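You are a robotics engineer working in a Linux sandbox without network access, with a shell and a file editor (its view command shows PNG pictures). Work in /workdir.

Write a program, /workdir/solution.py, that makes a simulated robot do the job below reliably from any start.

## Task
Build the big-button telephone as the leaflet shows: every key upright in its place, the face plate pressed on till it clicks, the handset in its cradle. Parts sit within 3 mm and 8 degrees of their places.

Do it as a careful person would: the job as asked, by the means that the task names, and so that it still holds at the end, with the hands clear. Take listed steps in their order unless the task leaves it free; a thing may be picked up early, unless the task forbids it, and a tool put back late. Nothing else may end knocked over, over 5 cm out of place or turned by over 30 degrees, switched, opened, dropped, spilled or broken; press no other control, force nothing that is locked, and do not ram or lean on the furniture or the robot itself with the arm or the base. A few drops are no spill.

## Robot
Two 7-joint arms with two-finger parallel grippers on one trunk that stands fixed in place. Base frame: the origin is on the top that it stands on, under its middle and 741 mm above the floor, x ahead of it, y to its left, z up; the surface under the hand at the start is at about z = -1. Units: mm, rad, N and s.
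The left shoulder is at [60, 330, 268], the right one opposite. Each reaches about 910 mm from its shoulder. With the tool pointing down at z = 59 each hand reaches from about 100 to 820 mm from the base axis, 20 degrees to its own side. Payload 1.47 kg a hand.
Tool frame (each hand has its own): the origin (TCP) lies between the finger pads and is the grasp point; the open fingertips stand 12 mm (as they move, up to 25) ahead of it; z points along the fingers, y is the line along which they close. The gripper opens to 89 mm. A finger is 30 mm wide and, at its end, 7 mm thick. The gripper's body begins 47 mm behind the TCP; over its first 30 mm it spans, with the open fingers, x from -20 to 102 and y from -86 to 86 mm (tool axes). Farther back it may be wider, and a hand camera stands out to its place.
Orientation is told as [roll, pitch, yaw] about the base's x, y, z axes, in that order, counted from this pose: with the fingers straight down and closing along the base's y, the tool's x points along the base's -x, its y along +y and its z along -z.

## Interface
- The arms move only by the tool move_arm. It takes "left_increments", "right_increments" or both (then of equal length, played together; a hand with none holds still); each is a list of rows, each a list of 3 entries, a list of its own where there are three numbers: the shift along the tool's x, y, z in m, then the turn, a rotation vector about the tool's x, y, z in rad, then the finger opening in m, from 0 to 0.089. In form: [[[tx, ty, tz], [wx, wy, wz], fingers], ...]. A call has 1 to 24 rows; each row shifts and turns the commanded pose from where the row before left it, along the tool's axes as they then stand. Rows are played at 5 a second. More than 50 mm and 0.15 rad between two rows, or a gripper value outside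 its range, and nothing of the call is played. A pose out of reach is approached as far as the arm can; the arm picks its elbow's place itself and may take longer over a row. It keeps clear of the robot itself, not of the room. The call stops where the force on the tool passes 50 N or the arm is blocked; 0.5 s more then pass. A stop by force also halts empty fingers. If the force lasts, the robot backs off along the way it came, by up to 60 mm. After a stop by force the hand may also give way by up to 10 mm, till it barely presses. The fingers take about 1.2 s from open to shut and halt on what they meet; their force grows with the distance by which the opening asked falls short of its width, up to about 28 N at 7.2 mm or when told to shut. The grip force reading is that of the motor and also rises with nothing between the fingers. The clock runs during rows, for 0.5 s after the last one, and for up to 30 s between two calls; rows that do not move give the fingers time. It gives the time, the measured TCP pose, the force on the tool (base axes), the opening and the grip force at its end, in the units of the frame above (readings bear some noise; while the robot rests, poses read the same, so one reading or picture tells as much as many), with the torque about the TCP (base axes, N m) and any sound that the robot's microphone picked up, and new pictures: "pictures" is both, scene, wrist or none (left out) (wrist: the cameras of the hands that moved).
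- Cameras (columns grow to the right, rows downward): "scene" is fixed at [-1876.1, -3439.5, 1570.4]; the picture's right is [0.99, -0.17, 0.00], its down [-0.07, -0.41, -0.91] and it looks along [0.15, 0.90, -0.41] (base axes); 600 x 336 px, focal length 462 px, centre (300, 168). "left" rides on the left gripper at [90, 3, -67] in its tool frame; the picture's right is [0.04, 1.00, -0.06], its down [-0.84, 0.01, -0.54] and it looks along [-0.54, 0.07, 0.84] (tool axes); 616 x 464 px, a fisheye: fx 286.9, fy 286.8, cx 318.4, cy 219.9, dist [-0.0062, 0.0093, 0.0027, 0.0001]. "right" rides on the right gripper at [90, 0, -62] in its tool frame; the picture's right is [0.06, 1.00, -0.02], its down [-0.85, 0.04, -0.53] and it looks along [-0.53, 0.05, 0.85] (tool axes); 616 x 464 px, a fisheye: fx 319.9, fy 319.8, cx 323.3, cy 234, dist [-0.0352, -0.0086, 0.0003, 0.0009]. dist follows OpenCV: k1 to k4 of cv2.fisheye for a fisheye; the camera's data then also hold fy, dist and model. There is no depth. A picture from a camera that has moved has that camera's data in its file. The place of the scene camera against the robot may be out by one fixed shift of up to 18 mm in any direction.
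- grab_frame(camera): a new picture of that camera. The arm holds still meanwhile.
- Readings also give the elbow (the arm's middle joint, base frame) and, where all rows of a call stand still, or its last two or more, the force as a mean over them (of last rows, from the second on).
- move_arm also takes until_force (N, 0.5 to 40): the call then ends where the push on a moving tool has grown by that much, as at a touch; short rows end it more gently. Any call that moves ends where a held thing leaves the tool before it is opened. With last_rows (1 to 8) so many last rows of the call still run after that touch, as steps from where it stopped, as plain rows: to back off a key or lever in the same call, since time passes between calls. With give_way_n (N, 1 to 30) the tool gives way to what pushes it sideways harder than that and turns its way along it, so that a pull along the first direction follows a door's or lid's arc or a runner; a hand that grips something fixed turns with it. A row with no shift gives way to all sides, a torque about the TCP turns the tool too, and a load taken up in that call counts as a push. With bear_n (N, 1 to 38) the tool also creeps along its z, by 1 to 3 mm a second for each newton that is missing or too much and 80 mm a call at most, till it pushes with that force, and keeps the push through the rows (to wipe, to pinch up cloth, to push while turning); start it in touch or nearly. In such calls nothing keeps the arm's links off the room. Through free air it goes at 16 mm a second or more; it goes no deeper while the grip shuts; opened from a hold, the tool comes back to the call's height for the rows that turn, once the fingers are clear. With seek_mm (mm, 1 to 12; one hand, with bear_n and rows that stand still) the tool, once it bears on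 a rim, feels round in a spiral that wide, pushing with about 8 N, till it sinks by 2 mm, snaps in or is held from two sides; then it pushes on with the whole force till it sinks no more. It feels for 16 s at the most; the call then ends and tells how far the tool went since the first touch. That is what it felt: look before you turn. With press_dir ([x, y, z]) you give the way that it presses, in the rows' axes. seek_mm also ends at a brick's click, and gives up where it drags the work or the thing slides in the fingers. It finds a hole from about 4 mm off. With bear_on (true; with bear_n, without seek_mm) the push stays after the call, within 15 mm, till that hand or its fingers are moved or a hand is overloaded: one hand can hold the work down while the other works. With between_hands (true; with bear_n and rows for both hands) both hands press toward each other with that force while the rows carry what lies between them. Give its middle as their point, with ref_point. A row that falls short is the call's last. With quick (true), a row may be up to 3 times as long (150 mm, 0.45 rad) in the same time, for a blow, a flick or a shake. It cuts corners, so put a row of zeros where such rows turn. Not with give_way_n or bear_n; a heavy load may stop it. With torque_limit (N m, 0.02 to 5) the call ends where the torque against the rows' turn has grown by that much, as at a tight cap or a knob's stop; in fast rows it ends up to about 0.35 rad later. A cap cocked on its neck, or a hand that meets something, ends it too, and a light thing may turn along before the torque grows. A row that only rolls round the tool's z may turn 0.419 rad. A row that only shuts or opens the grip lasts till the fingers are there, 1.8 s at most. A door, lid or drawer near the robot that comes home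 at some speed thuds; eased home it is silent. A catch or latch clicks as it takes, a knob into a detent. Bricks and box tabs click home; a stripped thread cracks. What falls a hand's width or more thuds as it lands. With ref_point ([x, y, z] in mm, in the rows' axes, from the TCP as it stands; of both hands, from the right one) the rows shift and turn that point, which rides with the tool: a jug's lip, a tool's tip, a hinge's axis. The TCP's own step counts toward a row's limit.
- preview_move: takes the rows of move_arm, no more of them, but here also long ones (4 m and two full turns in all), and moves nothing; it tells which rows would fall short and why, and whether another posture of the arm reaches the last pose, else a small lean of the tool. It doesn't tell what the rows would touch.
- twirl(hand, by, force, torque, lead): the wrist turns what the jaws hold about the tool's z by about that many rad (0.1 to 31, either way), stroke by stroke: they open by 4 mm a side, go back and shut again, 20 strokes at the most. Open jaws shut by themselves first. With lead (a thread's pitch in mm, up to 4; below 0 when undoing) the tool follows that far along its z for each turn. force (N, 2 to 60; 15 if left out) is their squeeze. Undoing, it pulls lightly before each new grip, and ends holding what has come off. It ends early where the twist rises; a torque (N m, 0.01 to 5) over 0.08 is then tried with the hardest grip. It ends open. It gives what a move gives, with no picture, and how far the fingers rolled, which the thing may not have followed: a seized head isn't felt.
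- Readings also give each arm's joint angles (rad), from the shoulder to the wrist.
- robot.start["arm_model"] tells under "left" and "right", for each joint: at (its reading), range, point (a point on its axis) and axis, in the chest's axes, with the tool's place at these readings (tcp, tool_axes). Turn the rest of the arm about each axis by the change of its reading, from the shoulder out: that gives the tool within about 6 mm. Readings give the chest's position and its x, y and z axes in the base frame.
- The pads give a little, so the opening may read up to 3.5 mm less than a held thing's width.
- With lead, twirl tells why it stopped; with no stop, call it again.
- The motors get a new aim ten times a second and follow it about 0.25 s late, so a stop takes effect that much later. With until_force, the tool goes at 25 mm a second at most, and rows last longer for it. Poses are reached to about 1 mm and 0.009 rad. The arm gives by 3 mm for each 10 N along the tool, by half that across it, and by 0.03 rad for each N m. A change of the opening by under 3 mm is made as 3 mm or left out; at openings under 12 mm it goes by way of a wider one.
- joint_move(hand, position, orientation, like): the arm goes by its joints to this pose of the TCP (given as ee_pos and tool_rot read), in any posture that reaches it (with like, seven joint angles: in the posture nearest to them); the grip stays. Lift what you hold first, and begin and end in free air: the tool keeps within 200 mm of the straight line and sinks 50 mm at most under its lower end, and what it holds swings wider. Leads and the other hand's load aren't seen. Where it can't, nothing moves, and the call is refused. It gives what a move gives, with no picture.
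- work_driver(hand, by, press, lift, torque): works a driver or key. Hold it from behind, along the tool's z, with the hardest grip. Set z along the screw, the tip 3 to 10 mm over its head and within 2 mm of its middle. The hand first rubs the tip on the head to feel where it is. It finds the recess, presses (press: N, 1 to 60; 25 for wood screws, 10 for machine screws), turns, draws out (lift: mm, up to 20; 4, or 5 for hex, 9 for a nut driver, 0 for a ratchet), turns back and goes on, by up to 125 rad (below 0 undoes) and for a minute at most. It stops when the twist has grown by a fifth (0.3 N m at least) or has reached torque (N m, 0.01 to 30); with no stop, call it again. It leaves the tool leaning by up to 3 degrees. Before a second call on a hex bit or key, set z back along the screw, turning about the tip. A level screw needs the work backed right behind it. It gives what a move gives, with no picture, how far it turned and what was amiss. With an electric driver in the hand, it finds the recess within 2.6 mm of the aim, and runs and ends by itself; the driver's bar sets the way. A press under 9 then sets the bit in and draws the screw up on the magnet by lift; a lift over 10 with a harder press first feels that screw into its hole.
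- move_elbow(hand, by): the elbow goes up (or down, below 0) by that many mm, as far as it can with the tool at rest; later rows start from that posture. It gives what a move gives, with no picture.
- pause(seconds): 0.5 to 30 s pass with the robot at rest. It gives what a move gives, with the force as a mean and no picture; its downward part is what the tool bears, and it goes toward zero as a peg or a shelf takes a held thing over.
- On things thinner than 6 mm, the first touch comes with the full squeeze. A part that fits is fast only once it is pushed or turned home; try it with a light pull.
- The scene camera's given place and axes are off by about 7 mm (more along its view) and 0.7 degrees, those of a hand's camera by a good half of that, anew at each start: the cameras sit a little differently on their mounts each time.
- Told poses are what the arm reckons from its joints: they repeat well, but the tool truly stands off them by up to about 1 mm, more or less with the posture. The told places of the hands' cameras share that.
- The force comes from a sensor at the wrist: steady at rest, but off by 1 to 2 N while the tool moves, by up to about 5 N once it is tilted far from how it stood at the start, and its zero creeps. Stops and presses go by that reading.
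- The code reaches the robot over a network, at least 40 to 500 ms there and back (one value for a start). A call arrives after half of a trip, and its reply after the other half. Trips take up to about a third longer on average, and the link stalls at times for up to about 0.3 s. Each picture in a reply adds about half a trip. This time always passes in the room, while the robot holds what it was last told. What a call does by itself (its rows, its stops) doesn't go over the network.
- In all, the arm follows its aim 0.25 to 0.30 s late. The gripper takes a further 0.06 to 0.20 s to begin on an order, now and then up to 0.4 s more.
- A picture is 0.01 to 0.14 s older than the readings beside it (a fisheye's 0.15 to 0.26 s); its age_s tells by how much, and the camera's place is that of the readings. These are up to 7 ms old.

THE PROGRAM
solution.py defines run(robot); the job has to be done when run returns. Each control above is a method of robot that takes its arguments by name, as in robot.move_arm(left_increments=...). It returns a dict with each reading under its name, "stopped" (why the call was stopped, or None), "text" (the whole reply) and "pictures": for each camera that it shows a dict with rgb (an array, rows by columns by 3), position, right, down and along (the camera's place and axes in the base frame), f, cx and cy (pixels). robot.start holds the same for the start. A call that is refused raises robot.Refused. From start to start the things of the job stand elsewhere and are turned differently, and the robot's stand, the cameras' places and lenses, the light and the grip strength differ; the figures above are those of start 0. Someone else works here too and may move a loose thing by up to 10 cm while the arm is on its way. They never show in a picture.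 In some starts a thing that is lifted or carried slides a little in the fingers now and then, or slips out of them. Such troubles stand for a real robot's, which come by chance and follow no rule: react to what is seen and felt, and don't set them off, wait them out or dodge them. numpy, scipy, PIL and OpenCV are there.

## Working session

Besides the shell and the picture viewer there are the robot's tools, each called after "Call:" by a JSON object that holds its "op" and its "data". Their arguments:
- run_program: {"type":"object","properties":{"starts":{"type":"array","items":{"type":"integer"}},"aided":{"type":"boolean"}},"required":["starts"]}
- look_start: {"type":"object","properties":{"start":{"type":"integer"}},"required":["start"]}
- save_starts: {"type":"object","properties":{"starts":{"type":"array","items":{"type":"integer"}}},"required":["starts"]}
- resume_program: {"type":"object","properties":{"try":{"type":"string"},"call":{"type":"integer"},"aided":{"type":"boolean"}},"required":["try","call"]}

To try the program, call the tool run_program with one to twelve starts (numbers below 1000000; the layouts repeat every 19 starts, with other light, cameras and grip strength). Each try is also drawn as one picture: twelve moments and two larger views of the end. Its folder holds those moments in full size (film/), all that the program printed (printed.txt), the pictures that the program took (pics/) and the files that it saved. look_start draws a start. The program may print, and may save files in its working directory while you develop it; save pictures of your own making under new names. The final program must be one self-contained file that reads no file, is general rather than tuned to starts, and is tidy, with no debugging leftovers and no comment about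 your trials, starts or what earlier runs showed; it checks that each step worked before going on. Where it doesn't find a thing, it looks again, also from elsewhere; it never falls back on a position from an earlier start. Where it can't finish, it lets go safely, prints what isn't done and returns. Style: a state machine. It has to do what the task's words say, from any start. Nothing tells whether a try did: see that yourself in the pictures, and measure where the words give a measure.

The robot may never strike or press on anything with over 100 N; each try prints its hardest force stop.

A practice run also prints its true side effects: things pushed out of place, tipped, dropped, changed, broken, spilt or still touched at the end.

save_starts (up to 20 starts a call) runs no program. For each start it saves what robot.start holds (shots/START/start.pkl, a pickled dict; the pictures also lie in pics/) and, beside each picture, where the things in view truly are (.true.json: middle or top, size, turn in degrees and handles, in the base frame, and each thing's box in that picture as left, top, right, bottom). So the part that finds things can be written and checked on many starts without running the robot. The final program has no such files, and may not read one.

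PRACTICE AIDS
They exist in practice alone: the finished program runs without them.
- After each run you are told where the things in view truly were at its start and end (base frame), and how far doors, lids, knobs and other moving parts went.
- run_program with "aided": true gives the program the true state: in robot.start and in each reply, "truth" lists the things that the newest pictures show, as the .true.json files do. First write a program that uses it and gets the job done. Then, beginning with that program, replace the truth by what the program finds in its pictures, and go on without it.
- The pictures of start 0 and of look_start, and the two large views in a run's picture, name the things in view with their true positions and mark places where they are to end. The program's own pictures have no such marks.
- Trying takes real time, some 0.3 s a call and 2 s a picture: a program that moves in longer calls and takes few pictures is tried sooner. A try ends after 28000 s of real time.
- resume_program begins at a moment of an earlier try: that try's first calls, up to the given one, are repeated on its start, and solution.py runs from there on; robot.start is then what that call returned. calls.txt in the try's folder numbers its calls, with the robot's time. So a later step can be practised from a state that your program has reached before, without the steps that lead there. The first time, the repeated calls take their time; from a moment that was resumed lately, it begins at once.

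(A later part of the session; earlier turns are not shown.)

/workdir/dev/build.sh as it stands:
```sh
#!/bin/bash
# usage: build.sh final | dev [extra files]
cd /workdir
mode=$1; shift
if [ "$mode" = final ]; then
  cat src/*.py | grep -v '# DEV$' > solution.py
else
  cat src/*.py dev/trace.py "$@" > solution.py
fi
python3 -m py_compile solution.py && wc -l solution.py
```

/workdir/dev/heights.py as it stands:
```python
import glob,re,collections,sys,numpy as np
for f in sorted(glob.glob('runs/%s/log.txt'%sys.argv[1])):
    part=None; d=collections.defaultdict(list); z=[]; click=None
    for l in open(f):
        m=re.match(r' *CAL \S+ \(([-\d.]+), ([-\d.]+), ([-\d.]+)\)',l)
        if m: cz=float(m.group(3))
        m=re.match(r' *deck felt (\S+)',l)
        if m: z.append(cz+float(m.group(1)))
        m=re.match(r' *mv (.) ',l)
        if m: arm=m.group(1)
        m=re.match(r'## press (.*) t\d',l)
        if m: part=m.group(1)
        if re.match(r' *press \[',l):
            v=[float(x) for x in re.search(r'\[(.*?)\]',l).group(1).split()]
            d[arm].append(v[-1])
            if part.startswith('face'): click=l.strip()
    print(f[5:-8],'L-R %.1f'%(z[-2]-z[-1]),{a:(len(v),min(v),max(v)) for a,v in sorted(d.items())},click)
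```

Call:
{"op": "run_program", "data": {"starts": [8164,8184,8204,8224]}}

```text
start 8164: the program ran to its end; ended at 1154 s after 595 calls; force stops 0; side effects: none; picture: runs/048_start8164/film.png
truly, at the start (base frame, mm): telephone circuit board middle [496.0, -189.0, 14.0], turned 88.0 degrees; display module middle [470.0, -320.0, 11.0], turned 108.0 degrees; speaker capsule middle [213.0, -321.0, 7.0], turned -26.0 degrees; one keycap middle [271.0, -307.0, 9.0], turned -14.0 degrees; two keycap middle [414.0, -153.0, 9.0], turned 33.0 degrees; three keycap middle [488.0, -57.0, 9.0], turned 77.0 degrees; four keycap middle [210.0, -382.0, 9.0], turned -149.0 degrees; five keycap middle [240.0, -143.0, 9.0], turned -36.0 degrees; six keycap middle [544.0, 278.0, 9.0], turned -180.0 degrees; seven keycap middle [453.0, -93.0, 9.0], turned -51.0 degrees; eight keycap middle [298.0, -386.0, 9.0], turned -143.0 degrees; nine keycap middle [425.0, -210.0, 9.0], turned 35.0 degrees; star keycap middle [437.0, -362.0, 9.0], turned 85.0 degrees; zero keycap middle [382.0, -181.0, 9.0], turned -130.0 degrees; hash keycap middle [286.0, -172.0, 9.0], turned -79.0 degrees; cordless handset middle [356.0, 381.0, 22.0], turned -88.0 degrees
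truly, at the end (base frame, mm): display module middle [407.0, 7.0, 23.0], turned 88.0 degrees; speaker capsule middle [354.0, 114.0, 29.0], turned 18.0 degrees; one keycap middle [355.0, 42.0, 31.0], turned -92.0 degrees; two keycap middle [354.0, 10.0, 32.0], turned -93.0 degrees; three keycap middle [352.0, -22.0, 31.0], turned -93.0 degrees; four keycap middle [330.0, 43.0, 31.0], turned -93.0 degrees; five keycap middle [328.0, 11.0, 31.0], turned -92.0 degrees; six keycap middle [327.0, -22.0, 31.0], turned -92.0 degrees; seven keycap middle [304.0, 45.0, 31.0], turned -92.0 degrees; eight keycap middle [303.0, 13.0, 31.0], turned -93.0 degrees; nine keycap middle [301.0, -20.0, 31.0], turned -93.0 degrees; star keycap middle [278.0, 46.0, 31.0], turned -93.0 degrees; zero keycap middle [277.0, 14.0, 31.0], turned -93.0 degrees; hash keycap middle [275.0, -19.0, 31.0], turned -92.0 degrees; cordless handset middle [355.0, 114.0, 36.0], turned -93.0 degrees; face plate middle [350.0, 10.0, 32.0], turned -92.0 degrees

start 8184: the program ran to its end; ended at 922 s after 568 calls; force stops 0; side effects: none; picture: runs/048_start8184/film.png
truly, at the start (base frame, mm): telephone circuit board middle [487.0, -168.0, 15.0], turned 34.0 degrees; display module middle [420.0, -377.0, 14.0], turned 0.0 degrees; speaker capsule middle [521.0, 324.0, 11.0], turned 82.0 degrees; one keycap middle [522.0, -373.0, 12.0], turned -87.0 degrees; two keycap middle [380.0, -67.0, 12.0], turned -29.0 degrees; three keycap middle [293.0, -229.0, 12.0], turned 78.0 degrees; four keycap middle [479.0, -14.0, 12.0], turned -148.0 degrees; five keycap middle [213.0, -18.0, 12.0], turned -38.0 degrees; six keycap middle [366.0, -155.0, 12.0], turned -4.0 degrees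; seven keycap middle [261.0, -358.0, 12.0], turned 40.0 degrees; eight keycap middle [357.0, -369.0, 12.0], turned 109.0 degrees; nine keycap middle [484.0, 48.0, 12.0], turned 172.0 degrees; star keycap middle [221.0, -373.0, 12.0], turned 42.0 degrees; zero keycap middle [142.0, -171.0, 4.0], turned 89.0 degrees; hash keycap middle [214.0, -246.0, 12.0], turned 81.0 degrees; cordless handset middle [384.0, 466.0, 23.0], turned 177.0 degrees
truly, at the end (base frame, mm): display module middle [397.0, 33.0, 26.0], turned 88.0 degrees; speaker capsule middle [344.0, 138.0, 32.0], turned 44.0 degrees; one keycap middle [346.0, 68.0, 35.0], turned -92.0 degrees; two keycap middle [345.0, 35.0, 35.0], turned -92.0 degrees; three keycap middle [344.0, 3.0, 35.0], turned -92.0 degrees; four keycap middle [320.0, 68.0, 35.0], turned -92.0 degrees; five keycap middle [320.0, 36.0, 35.0], turned -92.0 degrees; six keycap middle [319.0, 4.0, 35.0], turned -93.0 degrees; seven keycap middle [295.0, 69.0, 35.0], turned -92.0 degrees; eight keycap middle [294.0, 37.0, 35.0], turned -92.0 degrees; nine keycap middle [293.0, 4.0, 35.0], turned -92.0 degrees; star keycap middle [269.0, 69.0, 35.0], turned -91.0 degrees; zero keycap middle [268.0, 37.0, 35.0], turned -91.0 degrees; hash keycap middle [268.0, 4.0, 35.0], turned -92.0 degrees; cordless handset middle [344.0, 138.0, 40.0], turned 88.0 degrees; face plate middle [341.0, 35.0, 36.0], turned -92.0 degrees

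start 8204: the program ran to its end; ended at 1007 s after 563 calls; force stops 0; side effects: none; picture: runs/048_start8204/film.png
truly, at the start (base frame, mm): telephone circuit board middle [467.0, -31.0, 10.0], turned 81.0 degrees; display module middle [384.0, -202.0, 7.0], turned -10.0 degrees; speaker capsule middle [458.0, 444.0, 4.0], turned 43.0 degrees; one keycap middle [271.0, -152.0, 5.0], turned -17.0 degrees; two keycap middle [349.0, -23.0, 5.0], turned -157.0 degrees; three keycap middle [449.0, 102.0, 5.0], turned 175.0 degrees; four keycap middle [170.0, -74.0, 1.0], turned -109.0 degrees; five keycap middle [240.0, -214.0, 5.0], turned 104.0 degrees; six keycap middle [400.0, -148.0, 5.0], turned -94.0 degrees; seven keycap middle [167.0, -217.0, -3.0], turned 69.0 degrees; eight keycap middle [411.0, -3.0, 5.0], turned 0.0 degrees; nine keycap middle [173.0, 79.0, 1.0], turned -107.0 degrees; star keycap middle [398.0, 38.0, 5.0], turned -49.0 degrees; zero keycap middle [67.0, -124.0, -3.0], turned -18.0 degrees; hash keycap middle [322.0, -232.0, 5.0], turned -38.0 degrees; cordless handset middle [426.0, 529.0, 18.0], turned 105.0 degrees
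truly, at the end (base frame, mm): display module middle [377.0, 166.0, 18.0], turned 89.0 degrees; speaker capsule middle [323.0, 268.0, 25.0], turned 0.0 degrees; one keycap middle [326.0, 198.0, 27.0], turned -91.0 degrees; two keycap middle [325.0, 167.0, 27.0], turned -91.0 degrees; three keycap middle [325.0, 135.0, 27.0], turned -91.0 degrees; four keycap middle [301.0, 199.0, 27.0], turned -91.0 degrees; five keycap middle [300.0, 167.0, 27.0], turned -91.0 degrees; six keycap middle [300.0, 135.0, 27.0], turned -91.0 degrees; seven keycap middle [276.0, 199.0, 27.0], turned -91.0 degrees; eight keycap middle [276.0, 167.0, 27.0], turned -91.0 degrees; nine keycap middle [275.0, 137.0, 27.0], turned -91.0 degrees; star keycap middle [251.0, 200.0, 27.0], turned -91.0 degrees; zero keycap middle [251.0, 168.0, 27.0], turned -91.0 degrees; hash keycap middle [250.0, 136.0, 27.0], turned -91.0 degrees; cordless handset middle [322.0, 268.0, 32.0], turned 89.0 degrees; face plate middle [321.0, 167.0, 28.0], turned -91.0 degrees

start 8224: the program ran to its end; ended at 1074 s after 581 calls; force stops 0; side effects: none; picture: runs/048_start8224/film.png
truly, at the start (base frame, mm): telephone circuit board middle [456.0, -189.0, 18.0], turned 68.0 degrees; display module middle [494.0, -320.0, 15.0], turned 146.0 degrees; speaker capsule middle [511.0, 298.0, 11.0], turned 57.0 degrees; one keycap middle [448.0, 51.0, 13.0], turned 87.0 degrees; two keycap middle [473.0, 119.0, 13.0], turned -178.0 degrees; three keycap middle [348.0, -107.0, 13.0], turned 106.0 degrees; four keycap middle [203.0, -366.0, 13.0], turned 4.0 degrees; five keycap middle [378.0, -231.0, 13.0], turned 164.0 degrees; six keycap middle [246.0, -387.0, 13.0], turned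 71.0 degrees; seven keycap middle [488.0, -55.0, 13.0], turned -17.0 degrees; eight keycap middle [438.0, -402.0, 13.0], turned -176.0 degrees; nine keycap middle [223.0, -243.0, 13.0], turned -98.0 degrees; star keycap middle [185.0, -206.0, 13.0], turned 7.0 degrees; zero keycap middle [222.0, -97.0, 13.0], turned -6.0 degrees; hash keycap middle [188.0, -316.0, 13.0], turned -161.0 degrees; cordless handset middle [367.0, 386.0, 26.0], turned 85.0 degrees
truly, at the end (base frame, mm): display module middle [368.0, 11.0, 26.0], turned -92.0 degrees; speaker capsule middle [315.0, 115.0, 33.0], turned 12.0 degrees; one keycap middle [317.0, 45.0, 35.0], turned -91.0 degrees; two keycap middle [316.0, 13.0, 35.0], turned -91.0 degrees; three keycap middle [316.0, -19.0, 35.0], turned -91.0 degrees; four keycap middle [292.0, 45.0, 35.0], turned -92.0 degrees; five keycap middle [291.0, 13.0, 35.0], turned -92.0 degrees; six keycap middle [290.0, -19.0, 35.0], turned -92.0 degrees; seven keycap middle [267.0, 45.0, 35.0], turned -91.0 degrees; eight keycap middle [266.0, 14.0, 35.0], turned -92.0 degrees; nine keycap middle [265.0, -19.0, 35.0], turned -92.0 degrees; star keycap middle [242.0, 46.0, 35.0], turned -92.0 degrees; zero keycap middle [241.0, 14.0, 35.0], turned -91.0 degrees; hash keycap middle [240.0, -18.0, 35.0], turned -92.0 degrees; cordless handset middle [314.0, 114.0, 40.0], turned 89.0 degrees; face plate middle [312.0, 12.0, 36.0], turned -92.0 degrees
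```

```bash
cd /workdir && export OMP_NUM_THREADS=1; python3 dev/summ.py '048*'; python3 dev/heights.py '048*'; for r in 048_start8164 048_start8204; do echo $r; grep -E "^## press|press \[" runs/$r/log.txt | paste - - | awk '{$1="";$2="";print}' | sed -E 's/ t=?[0-9.]+.*press/ /' | cut -c1-150; done
```

```text
== 048_start8164 withdraw  t1149.9 cpu 95 real 1403 | felt 0.1 -0.1 | cal 0.94 0.95 0.68 | previews 0 | nudges  | wedged  | aside circ
== 048_start8184 withdraw  t916.7 cpu 71 real 1166 | felt 0.2 0.4 | cal 0.93 0.95 0.85 | previews 0 | nudges  | wedged  | aside 5
== 048_start8204 withdraw  t1004.1 cpu 67 real 1196 | felt 0.3 0.8 | cal 0.93 0.94 0.76 | previews 0 | nudges  | wedged  | aside
    odd: hand hold 0.92 [-0.7 -0.   5.3] -0
== 048_start8224 withdraw  t1069.7 cpu 87 real 1337 | felt 0.6 0.2 | cal 0.94 0.95 0.79 | previews 0 | nudges  | wedged  | aside
    odd: face refit 0.57; face check 0.64; hand hold 0.88 [ 0.2 -0.2  5. ] -0
    ! face plate, align: stopped in row 5 (left hand): the held thing left the tool; the commanded pose is now the measured one 
048_start8164 L-R -1.6 {'l': (8, -0.4, 0.4), 'r': (9, -0.8, 0.1)} press [1.6 1.5 1.3 1.  1.  0.9 0.1] [-1.6 -2.1 25.9] True
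048_start8184 L-R -0.2 {'l': (6, -0.2, 0.4), 'r': (11, -0.9, 0.1)} press [1.9 1.7 1.6 1.2 1.1 0.4] [ 0.   0.1 20. ] True
048_start8204 L-R -0.3 {'l': (14, -0.3, 0.3), 'r': (3, -0.8, 0.2)} press [ 1.6  1.4  1.4  1.   0.9 -0.1] [ 0.2  2.2 21.5] True
048_start8224 L-R 0.5 {'l': (11, -0.1, 0.5), 'r': (6, -0.5, 0.2)} press [2.  1.9 1.8 1.5 0.9 0.9 0.3] [-1.   0.8 26.8] True
048_start8164
  circuit board  [-0.1 -0.5 -0.8] [-1.2 -1.1 10. ] False
  speaker  [-0.3 -0.4] [ 0.5 -0.3 3.9] False
  display  [0.1 0.1] [ 0.1 -0.8 5.1] False
  key 1  [4.9 3.2 0.6 0.4] [-0.3 1. 12.8] False
  key 2  [6.8 5.1 2.7 0.3 0.3] [-1.9 0.3 17.9] False
  key 3  [ 5.3 5.1 4.3 0.7 -0.1 -0.2] [-0.3 -0.9 21.8] False
  key 4  [7.1 5.5 3.3 0.3 0.3] [-1. -1.1 16.1] False
  key 5  [6.8 4.5 2.1 0.2 0.1] [-0.5 -0.5 17.1] False
  key 6  [6.4 6. 5.9 2.5 0.2 0.1] [ 0.2 -0.9 20.3] False
  key 7  [5.5 5.1 2.3 0.3 0.2] [-0.7 0.2 17.5] False
  key 8  [ 5.2 3. 0.2 -0. ] [-0.7 -0.5 13.5] False
  key 9  [ 6.7 3. -0. -0.2] [-0.8 -1.3 14. ] False
  key *  [ 5.2 4.7 3.3 -0. -0.1] [-0.1 0.1 15.6] False
  key 0  [ 5.2 4.3 1.7 -0.1 -0.2] [-1.6 -1. 18.5] False
  key #  [ 4.7 1.8 -0. -0.1] [-0.8 -1.8 13.4] False
  face plate  [1.6 1.5 1.3 1. 1. 0.9 0.1] [-1.6 -2.1 25.9] True
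  handset  [0.2 0.1] [-0.5 0.7 5.3] False
048_start8204
  circuit board  [-0.3 -0.7 -0.8] [0.5 0.9 8.9] False
  speaker  [-0.2 -0.3] [0.4 0.8 4.9] False
  display  [0.4 0.2] [-0.6 0.5 6.5] False
  key 1  [5.4 4.9 3.8 0.8 0.3 0.1] [ 0.2 -0.2 20.4] False
  key 2  [5.8 5. 3.5 0.3 0.2] [ 1.2 1.2 16.2] False
  key 3  [5.9 5.5 4.6 0.8 0.1 0.1] [-0.8 0.4 20.5] False
  key 4  [4.9 2.6 0.3 0.3] [-0.3 1. 13. ] False
  key 5  [5.2 2. 0.3 0.2] [-0.9 -0.7 12.8] False
  key 6  [5.4 5. 3.4 0.2 0.1] [ 0. 1.1 17.3] False
  key 7  [4.8 3.5 2.6 0.3 0.3] [ 0.5 0.6 17.1] False
  key 8  [5.2 4.8 3.4 1. 0.1 0. ] [-0.4 0.7 22. ] False
  key 9  [4.9 4.7 3.4 0.2 0. ] [-0.5 0.3 16.7] False
  key *  [6. 5.5 4.3 1.6 0.2 0.2] [ 0.1 -0.1 20. ] False
  key 0  [ 6.5 5.2 3.4 0.1 -0.1] [-0.4 -0.5 17.3] False
  key #  [ 5.1 3.4 1.8 0.1 -0.1] [ 0.8 0.9 17.4] False
  face plate  [ 1.6 1.4 1.4 1. 0.9 -0.1] [ 0.2 2.2 21.5] True
  handset  [0.1 0.1] [ 1.8 -0.4 3.9] False
```

```bash
cd /workdir; dev/build.sh final && cp solution.py dev/final_c.py; awk 'length>120' solution.py | wc -l; grep -nE "trace|DEV|truth|open\(|pickle|print\(" solution.py; python3 -m pyflakes solution.py 2>&1 | head; sed -n 1,40p solution.py; grep -n -A18 "def push_home" solution.py; python3 -c "print([(n, n%19) for n in (8244,8264,8284,8304,9008,9028,9048,9068,9088,9108,9128,9148)])"
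```

```text
2117 solution.py
0
1647:        print(f"{self.part.name if self.part else 'housing'}, {state.value}: {setback}")
2106:                print(f"Not done: the {part.name} is not in its place.")
2108:            print("Not done: the housing could not be measured, so nothing is built.")
python3.13: No module named pyflakes
"""Builds the big-button telephone with two arms and their hand cameras.

Lengths are in mm, angles in rad and forces in N. Every part has a frame whose x
points to the right of the finished telephone, y to its far end and z up.
"""
import collections
import contextlib
import enum
import functools
import heapq
import itertools
import re

import cv2
import numpy as np
from scipy.spatial.transform import Rotation


# --------------------------------------------------------------------------- geometry

UP = np.array([0.0, 0.0, 1.0])
FINGERS_DOWN = np.diag([-1.0, 1.0, -1.0])
norm = np.linalg.norm


def turn(vector):
    return Rotation.from_rotvec(vector).as_matrix()


def turn_vector(matrix):
    return Rotation.from_matrix(matrix).as_rotvec()


def spin(angle):
    c, s = np.cos(angle), np.sin(angle)
    return np.array([[c, -s, 0.0], [s, c, 0.0], [0.0, 0.0, 1.0]])


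def wrap(angle):
    return (angle + np.pi) % (2 * np.pi) - np.pi
2051:    def push_home(self, level):
2052-        """Pushes harder step by step till the part rests or clicks. Gives the tool's height over `level`.
2053-
2054-        A part that sticks with some way to go is not forced, as it would shoot home with a blow.
2055-        """
2056-        part, arm = self.part, self.arm
2057-        height = arm.pose.p[2] - level
2058-        for force in range(6, 39, 4):
2059-            if height < -4 or (force > 10 and height > part.ENTRY - 1.5) or (force > 26 and height > 2.8):
2060-                break
2061-            arm.bear(force)
2062-            before, height = height, arm.pose.p[2] - level
2063-            if self.heard_click if part.CLICKS else height < 1.2 and before - height < 0.35:
2064-                break
2065-        return height
2066-
2067-    def check(self):
2068-        """Sees whether the part sits in its place, with a second look from elsewhere if in doubt."""
2069-        part, bench = self.part, self.bench
[(8244, 17), (8264, 18), (8284, 0), (8304, 1), (9008, 2), (9028, 3), (9048, 4), (9068, 5), (9088, 6), (9108, 7), (9128, 8), (9148, 9)]
```

Call:
{"op": "run_program", "data": {"starts": [8244,8264,8284,8304,9008,9028]}}

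```text
start 8244: the program ran to its end; ended at 915 s after 579 calls; force stops 0; side effects: none; picture: runs/049_start8244/film.png
truly, at the start (base frame, mm): telephone circuit board middle [479.0, -125.0, 13.0], turned -147.0 degrees; display module middle [449.0, -229.0, 12.0], turned -164.0 degrees; speaker capsule middle [436.0, 417.0, 8.0], turned -116.0 degrees; one keycap middle [554.0, -252.0, 6.0], turned -134.0 degrees; two keycap middle [356.0, -27.0, 10.0], turned -141.0 degrees; three keycap middle [211.0, -312.0, 10.0], turned 129.0 degrees; four keycap middle [373.0, -311.0, 10.0], turned 64.0 degrees; five keycap middle [478.0, 117.0, 10.0], turned -43.0 degrees; six keycap middle [514.0, 0.0, 10.0], turned -113.0 degrees; seven keycap middle [114.0, -191.0, 2.0], turned -161.0 degrees; eight keycap middle [274.0, -255.0, 10.0], turned -101.0 degrees; nine keycap middle [78.0, 32.0, 2.0], turned 78.0 degrees; star keycap middle [324.0, -75.0, 10.0], turned -151.0 degrees; zero keycap middle [289.0, -335.0, 10.0], turned -54.0 degrees; hash keycap middle [154.0, -124.0, 2.0], turned -79.0 degrees; cordless handset middle [328.0, 484.0, 21.0], turned -180.0 degrees
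truly, at the end (base frame, mm): display module middle [385.0, 72.0, 24.0], turned -87.0 degrees; speaker capsule middle [324.0, 172.0, 30.0], turned -132.0 degrees; one keycap middle [332.0, 102.0, 32.0], turned -88.0 degrees; two keycap middle [333.0, 70.0, 32.0], turned -88.0 degrees; three keycap middle [335.0, 37.0, 32.0], turned -87.0 degrees; four keycap middle [306.0, 101.0, 32.0], turned -87.0 degrees; five keycap middle [308.0, 69.0, 32.0], turned -87.0 degrees; six keycap middle [309.0, 37.0, 32.0], turned -87.0 degrees; seven keycap middle [281.0, 99.0, 32.0], turned -87.0 degrees; eight keycap middle [283.0, 67.0, 32.0], turned -87.0 degrees; nine keycap middle [284.0, 35.0, 32.0], turned -87.0 degrees; star keycap middle [255.0, 98.0, 32.0], turned -88.0 degrees; zero keycap middle [257.0, 66.0, 32.0], turned -87.0 degrees; hash keycap middle [259.0, 33.0, 32.0], turned -87.0 degrees; cordless handset middle [324.0, 172.0, 37.0], turned 93.0 degrees; face plate middle [329.0, 69.0, 33.0], turned -88.0 degrees
speaker, pick: it has moved

start 8264: the program ran to its end; ended at 1133 s after 620 calls; force stops 0; side effects: none; picture: runs/049_start8264/film.png
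truly, at the start (base frame, mm): telephone circuit board middle [419.0, -92.0, 16.0], turned -92.0 degrees; display module middle [438.0, -245.0, 14.0], turned -127.0 degrees; speaker capsule middle [365.0, 358.0, 10.0], turned -20.0 degrees; one keycap middle [250.0, -29.0, 12.0], turned 38.0 degrees; two keycap middle [314.0, -319.0, 12.0], turned -11.0 degrees; three keycap middle [329.0, -106.0, 12.0], turned -67.0 degrees; four keycap middle [366.0, -238.0, 12.0], turned -117.0 degrees; five keycap middle [276.0, -272.0, 12.0], turned -125.0 degrees; six keycap middle [424.0, 100.0, 12.0], turned -43.0 degrees; seven keycap middle [129.0, -145.0, 4.0], turned 125.0 degrees; eight keycap middle [190.0, -74.0, 12.0], turned 151.0 degrees; nine keycap middle [125.0, 15.0, 4.0], turned 27.0 degrees; star keycap middle [395.0, 162.0, 12.0], turned 134.0 degrees; hash keycap middle [240.0, -110.0, 12.0], turned -157.0 degrees; cordless handset middle [295.0, 517.0, 22.0], turned -27.0 degrees; face plate middle [251.0, 317.0, 20.0], turned -87.0 degrees
truly, at the end (base frame, mm): display module middle [327.0, 86.0, 25.0], turned -89.0 degrees; speaker capsule middle [271.0, 183.0, 31.0], turned -57.0 degrees; one keycap middle [277.0, 115.0, 33.0], turned -89.0 degrees; two keycap middle [277.0, 85.0, 33.0], turned -89.0 degrees; three keycap middle [278.0, 53.0, 33.0], turned -89.0 degrees; four keycap middle [252.0, 115.0, 33.0], turned -89.0 degrees; five keycap middle [253.0, 83.0, 33.0], turned -89.0 degrees; six keycap middle [254.0, 52.0, 33.0], turned -89.0 degrees; seven keycap middle [228.0, 114.0, 33.0], turned -89.0 degrees; eight keycap middle [229.0, 83.0, 33.0], turned -89.0 degrees; nine keycap middle [229.0, 51.0, 33.0], turned -89.0 degrees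; star keycap middle [203.0, 113.0, 33.0], turned -88.0 degrees; zero keycap middle [204.0, 82.0, 33.0], turned -89.0 degrees; hash keycap middle [205.0, 51.0, 33.0], turned -89.0 degrees; cordless handset middle [271.0, 184.0, 38.0], turned -89.0 degrees; face plate middle [274.0, 84.0, 34.0], turned -88.0 degrees

start 8284: the program ran to its end; ended at 851 s after 556 calls; force stops 0; side effects: none; picture: runs/049_start8284/film.png
truly, at the start (base frame, mm): telephone circuit board middle [476.0, -147.0, 17.0], turned -19.0 degrees; display module middle [397.0, -328.0, 16.0], turned -27.0 degrees; speaker capsule middle [470.0, 373.0, 12.0], turned 16.0 degrees; one keycap middle [539.0, -314.0, 12.0], turned 22.0 degrees; two keycap middle [265.0, -230.0, 14.0], turned -93.0 degrees; three keycap middle [392.0, -199.0, 14.0], turned 173.0 degrees; four keycap middle [262.0, -369.0, 14.0], turned 69.0 degrees; five keycap middle [316.0, -86.0, 14.0], turned 67.0 degrees; six keycap middle [290.0, -151.0, 14.0], turned -22.0 degrees; seven keycap middle [230.0, -323.0, 14.0], turned 142.0 degrees; eight keycap middle [417.0, -71.0, 14.0], turned 132.0 degrees; nine keycap middle [185.0, -69.0, 6.0], turned 90.0 degrees; star keycap middle [393.0, -159.0, 14.0], turned 108.0 degrees; zero keycap middle [337.0, -154.0, 14.0], turned -93.0 degrees; hash keycap middle [219.0, -207.0, 14.0], turned -108.0 degrees; cordless handset middle [353.0, 469.0, 27.0], turned -70.0 degrees
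truly, at the end (base frame, mm): telephone circuit board middle [388.0, 47.0, 22.0], turned -89.0 degrees; display module middle [388.0, 47.0, 27.0], turned 91.0 degrees; speaker capsule middle [331.0, 148.0, 34.0], turned -33.0 degrees; one keycap middle [337.0, 79.0, 36.0], turned -89.0 degrees; two keycap middle [337.0, 46.0, 36.0], turned -89.0 degrees; three keycap middle [337.0, 14.0, 36.0], turned -89.0 degrees; four keycap middle [311.0, 78.0, 36.0], turned -90.0 degrees; five keycap middle [312.0, 46.0, 36.0], turned -89.0 degrees; six keycap middle [312.0, 14.0, 36.0], turned -89.0 degrees; seven keycap middle [286.0, 78.0, 36.0], turned -90.0 degrees; eight keycap middle [287.0, 46.0, 36.0], turned -89.0 degrees; nine keycap middle [287.0, 14.0, 36.0], turned -89.0 degrees; star keycap middle [261.0, 77.0, 36.0], turned -89.0 degrees; zero keycap middle [262.0, 45.0, 36.0], turned -89.0 degrees; hash keycap middle [262.0, 13.0, 36.0], turned -89.0 degrees; cordless handset middle [331.0, 148.0, 41.0], turned -89.0 degrees

start 8304: the program ran to its end; ended at 966 s after 575 calls; force stops 0; side effects: none; picture: runs/049_start8304/film.png
truly, at the start (base frame, mm): telephone circuit board middle [462.0, -174.0, 17.0], turned 93.0 degrees; display module middle [411.0, -297.0, 15.0], turned -170.0 degrees; speaker capsule middle [536.0, 252.0, 11.0], turned -141.0 degrees; one keycap middle [179.0, -285.0, 13.0], turned 88.0 degrees; two keycap middle [478.0, -359.0, 13.0], turned 76.0 degrees; three keycap middle [265.0, -285.0, 13.0], turned 43.0 degrees; four keycap middle [310.0, -238.0, 13.0], turned -42.0 degrees; five keycap middle [361.0, -391.0, 13.0], turned -122.0 degrees; six keycap middle [454.0, -89.0, 13.0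], turned -59.0 degrees; eight keycap middle [302.0, -163.0, 13.0], turned 122.0 degrees; nine keycap middle [203.0, -105.0, 13.0], turned 85.0 degrees; star keycap middle [217.0, -380.0, 13.0], turned -125.0 degrees; zero keycap middle [406.0, -202.0, 13.0], turned 133.0 degrees; hash keycap middle [479.0, 149.0, 13.0], turned 11.0 degrees; cordless handset middle [442.0, 360.0, 26.0], turned -94.0 degrees; face plate middle [316.0, 267.0, 20.0], turned 83.0 degrees
truly, at the end (base frame, mm): telephone circuit board middle [391.0, -14.0, 20.0], turned -97.0 degrees; display module middle [391.0, -14.0, 26.0], turned -97.0 degrees; speaker capsule middle [351.0, 90.0, 32.0], turned -178.0 degrees; one keycap middle [347.0, 22.0, 34.0], turned -97.0 degrees; two keycap middle [343.0, -7.0, 34.0], turned -97.0 degrees; three keycap middle [339.0, -38.0, 34.0], turned -98.0 degrees; four keycap middle [323.0, 25.0, 34.0], turned -97.0 degrees; five keycap middle [319.0, -4.0, 34.0], turned -97.0 degrees; six keycap middle [315.0, -35.0, 34.0], turned -97.0 degrees; seven keycap middle [299.0, 28.0, 34.0], turned -97.0 degrees; eight keycap middle [295.0, -2.0, 34.0], turned -97.0 degrees; nine keycap middle [291.0, -32.0, 34.0], turned -97.0 degrees; star keycap middle [275.0, 31.0, 34.0], turned -97.0 degrees; zero keycap middle [271.0, 1.0, 34.0], turned -97.0 degrees; hash keycap middle [267.0, -29.0, 34.0], turned -97.0 degrees; cordless handset middle [351.0, 90.0, 39.0], turned -97.0 degrees

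start 9008: the program ran to its end; ended at 973 s after 564 calls; force stops 0; side effects: none; picture: runs/049_start9008/film.png
truly, at the start (base frame, mm): telephone circuit board middle [501.0, -78.0, 12.0], turned -89.0 degrees; display module middle [556.0, -211.0, 9.0], turned 176.0 degrees; speaker capsule middle [483.0, 427.0, 5.0], turned 31.0 degrees; one keycap middle [521.0, -294.0, 7.0], turned 36.0 degrees; two keycap middle [248.0, -199.0, 7.0], turned 117.0 degrees; three keycap middle [462.0, 135.0, 7.0], turned 105.0 degrees; four keycap middle [243.0, -268.0, 7.0], turned -30.0 degrees; five keycap middle [304.0, -310.0, 7.0], turned -22.0 degrees; six keycap middle [325.0, -23.0, 7.0], turned -178.0 degrees; seven keycap middle [278.0, -98.0, 7.0], turned -151.0 degrees; eight keycap middle [379.0, -98.0, 7.0], turned -131.0 degrees; nine keycap middle [152.0, 25.0, -1.0], turned -149.0 degrees; star keycap middle [364.0, -245.0, 7.0], turned 108.0 degrees; zero keycap middle [403.0, -35.0, 7.0], turned -177.0 degrees; hash keycap middle [152.0, -171.0, -1.0], turned 8.0 degrees; cordless handset middle [319.0, 486.0, 21.0], turned -85.0 degrees
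truly, at the end (base frame, mm): display module middle [399.0, 105.0, 21.0], turned -87.0 degrees; speaker capsule middle [335.0, 206.0, 27.0], turned -14.0 degrees; one keycap middle [344.0, 135.0, 30.0], turned -86.0 degrees; two keycap middle [346.0, 101.0, 30.0], turned -87.0 degrees; three keycap middle [348.0, 69.0, 30.0], turned -86.0 degrees; four keycap middle [318.0, 133.0, 30.0], turned -87.0 degrees; five keycap middle [320.0, 100.0, 30.0], turned -87.0 degrees; six keycap middle [322.0, 67.0, 30.0], turned -87.0 degrees; seven keycap middle [292.0, 131.0, 30.0], turned -87.0 degrees; eight keycap middle [294.0, 98.0, 30.0], turned -87.0 degrees; nine keycap middle [296.0, 65.0, 30.0], turned -87.0 degrees; star keycap middle [266.0, 130.0, 30.0], turned -87.0 degrees; zero keycap middle [268.0, 97.0, 30.0], turned -87.0 degrees; hash keycap middle [270.0, 64.0, 30.0], turned -87.0 degrees; cordless handset middle [336.0, 206.0, 35.0], turned -87.0 degrees; face plate middle [342.0, 101.0, 31.0], turned -87.0 degrees

start 9028: the program ran to its end; ended at 1001 s after 564 calls; force stops 0; side effects: none; picture: runs/049_start9028/film.png
truly, at the start (base frame, mm): telephone circuit board middle [495.0, -150.0, 14.0], turned -167.0 degrees; display module middle [389.0, -172.0, 11.0], turned -13.0 degrees; speaker capsule middle [477.0, 301.0, 7.0], turned 148.0 degrees; one keycap middle [265.0, -341.0, 9.0], turned -39.0 degrees; two keycap middle [222.0, -212.0, 9.0], turned 127.0 degrees; three keycap middle [441.0, -103.0, 9.0], turned 169.0 degrees; four keycap middle [199.0, -335.0, 6.0], turned 116.0 degrees; five keycap middle [401.0, -294.0, 9.0], turned 47.0 degrees; six keycap middle [224.0, -71.0, 9.0], turned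 131.0 degrees; seven keycap middle [481.0, 29.0, 9.0], turned 179.0 degrees; eight keycap middle [320.0, -203.0, 9.0], turned -24.0 degrees; nine keycap middle [475.0, -340.0, 9.0], turned 57.0 degrees; star keycap middle [487.0, 92.0, 9.0], turned -13.0 degrees; zero keycap middle [162.0, -244.0, 1.0], turned -99.0 degrees; hash keycap middle [405.0, -76.0, 9.0], turned 150.0 degrees; cordless handset middle [351.0, 401.0, 23.0], turned 96.0 degrees
truly, at the end (base frame, mm): telephone circuit board middle [406.0, 41.0, 17.0], turned -90.0 degrees; display module middle [406.0, 41.0, 23.0], turned 90.0 degrees; speaker capsule middle [351.0, 146.0, 29.0], turned 122.0 degrees; one keycap middle [355.0, 74.0, 32.0], turned -90.0 degrees; two keycap middle [354.0, 41.0, 32.0], turned -90.0 degrees; three keycap middle [354.0, 8.0, 32.0], turned -90.0 degrees; four keycap middle [329.0, 74.0, 32.0], turned -90.0 degrees; five keycap middle [328.0, 42.0, 32.0], turned -90.0 degrees; six keycap middle [328.0, 9.0, 32.0], turned -90.0 degrees; seven keycap middle [303.0, 75.0, 32.0], turned -90.0 degrees; eight keycap middle [303.0, 42.0, 32.0], turned -91.0 degrees; nine keycap middle [302.0, 9.0, 32.0], turned -90.0 degrees; star keycap middle [277.0, 75.0, 32.0], turned -90.0 degrees; zero keycap middle [277.0, 41.0, 32.0], turned -90.0 degrees; hash keycap middle [277.0, 9.0, 32.0], turned -90.0 degrees; cordless handset middle [351.0, 146.0, 36.0], turned 90.0 degrees
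key 3, insert: it is caught in the housing
```

```bash
cd /workdir; cat dev/ends.py; python3 dev/ends.py '049*'; for d in runs/049*; do echo $d; cat $d/printed.txt; grep -ciE "snap|click" $d/calls.txt; done; tail -3 runs/049_start9028/calls.txt
```

```text
"""ends.py GLOB : the last picture of each run"""
import sys; sys.path.insert(0, "/workdir/dev")
from off import *
ims, labels = [], []
for d in sorted(sum((glob.glob("/workdir/runs/" + g) for g in sys.argv[1].split(",")), [])):
    f = sorted(glob.glob(d + "/pics/*.png"), key=lambda f: int(os.path.basename(f).split("_")[0]))[-1]
    ims.append(cv2.resize(cv2.imread(f)[..., ::-1], None, fx=.6, fy=.6, interpolation=cv2.INTER_AREA)); labels.append(d.split("_")[-1])
save("a.png", tile(ims, 3 if len(ims) < 7 else 4, labels))
runs/049_start8244
speaker, pick: it has moved
0
runs/049_start8264
0
runs/049_start8284
0
runs/049_start8304
0
runs/049_start9008
0
runs/049_start9028
key 3, insert: it is caught in the housing
0
562 997.8 s move_arm
563 998.2 s preview_move
564 1001.0 s move_arm
```

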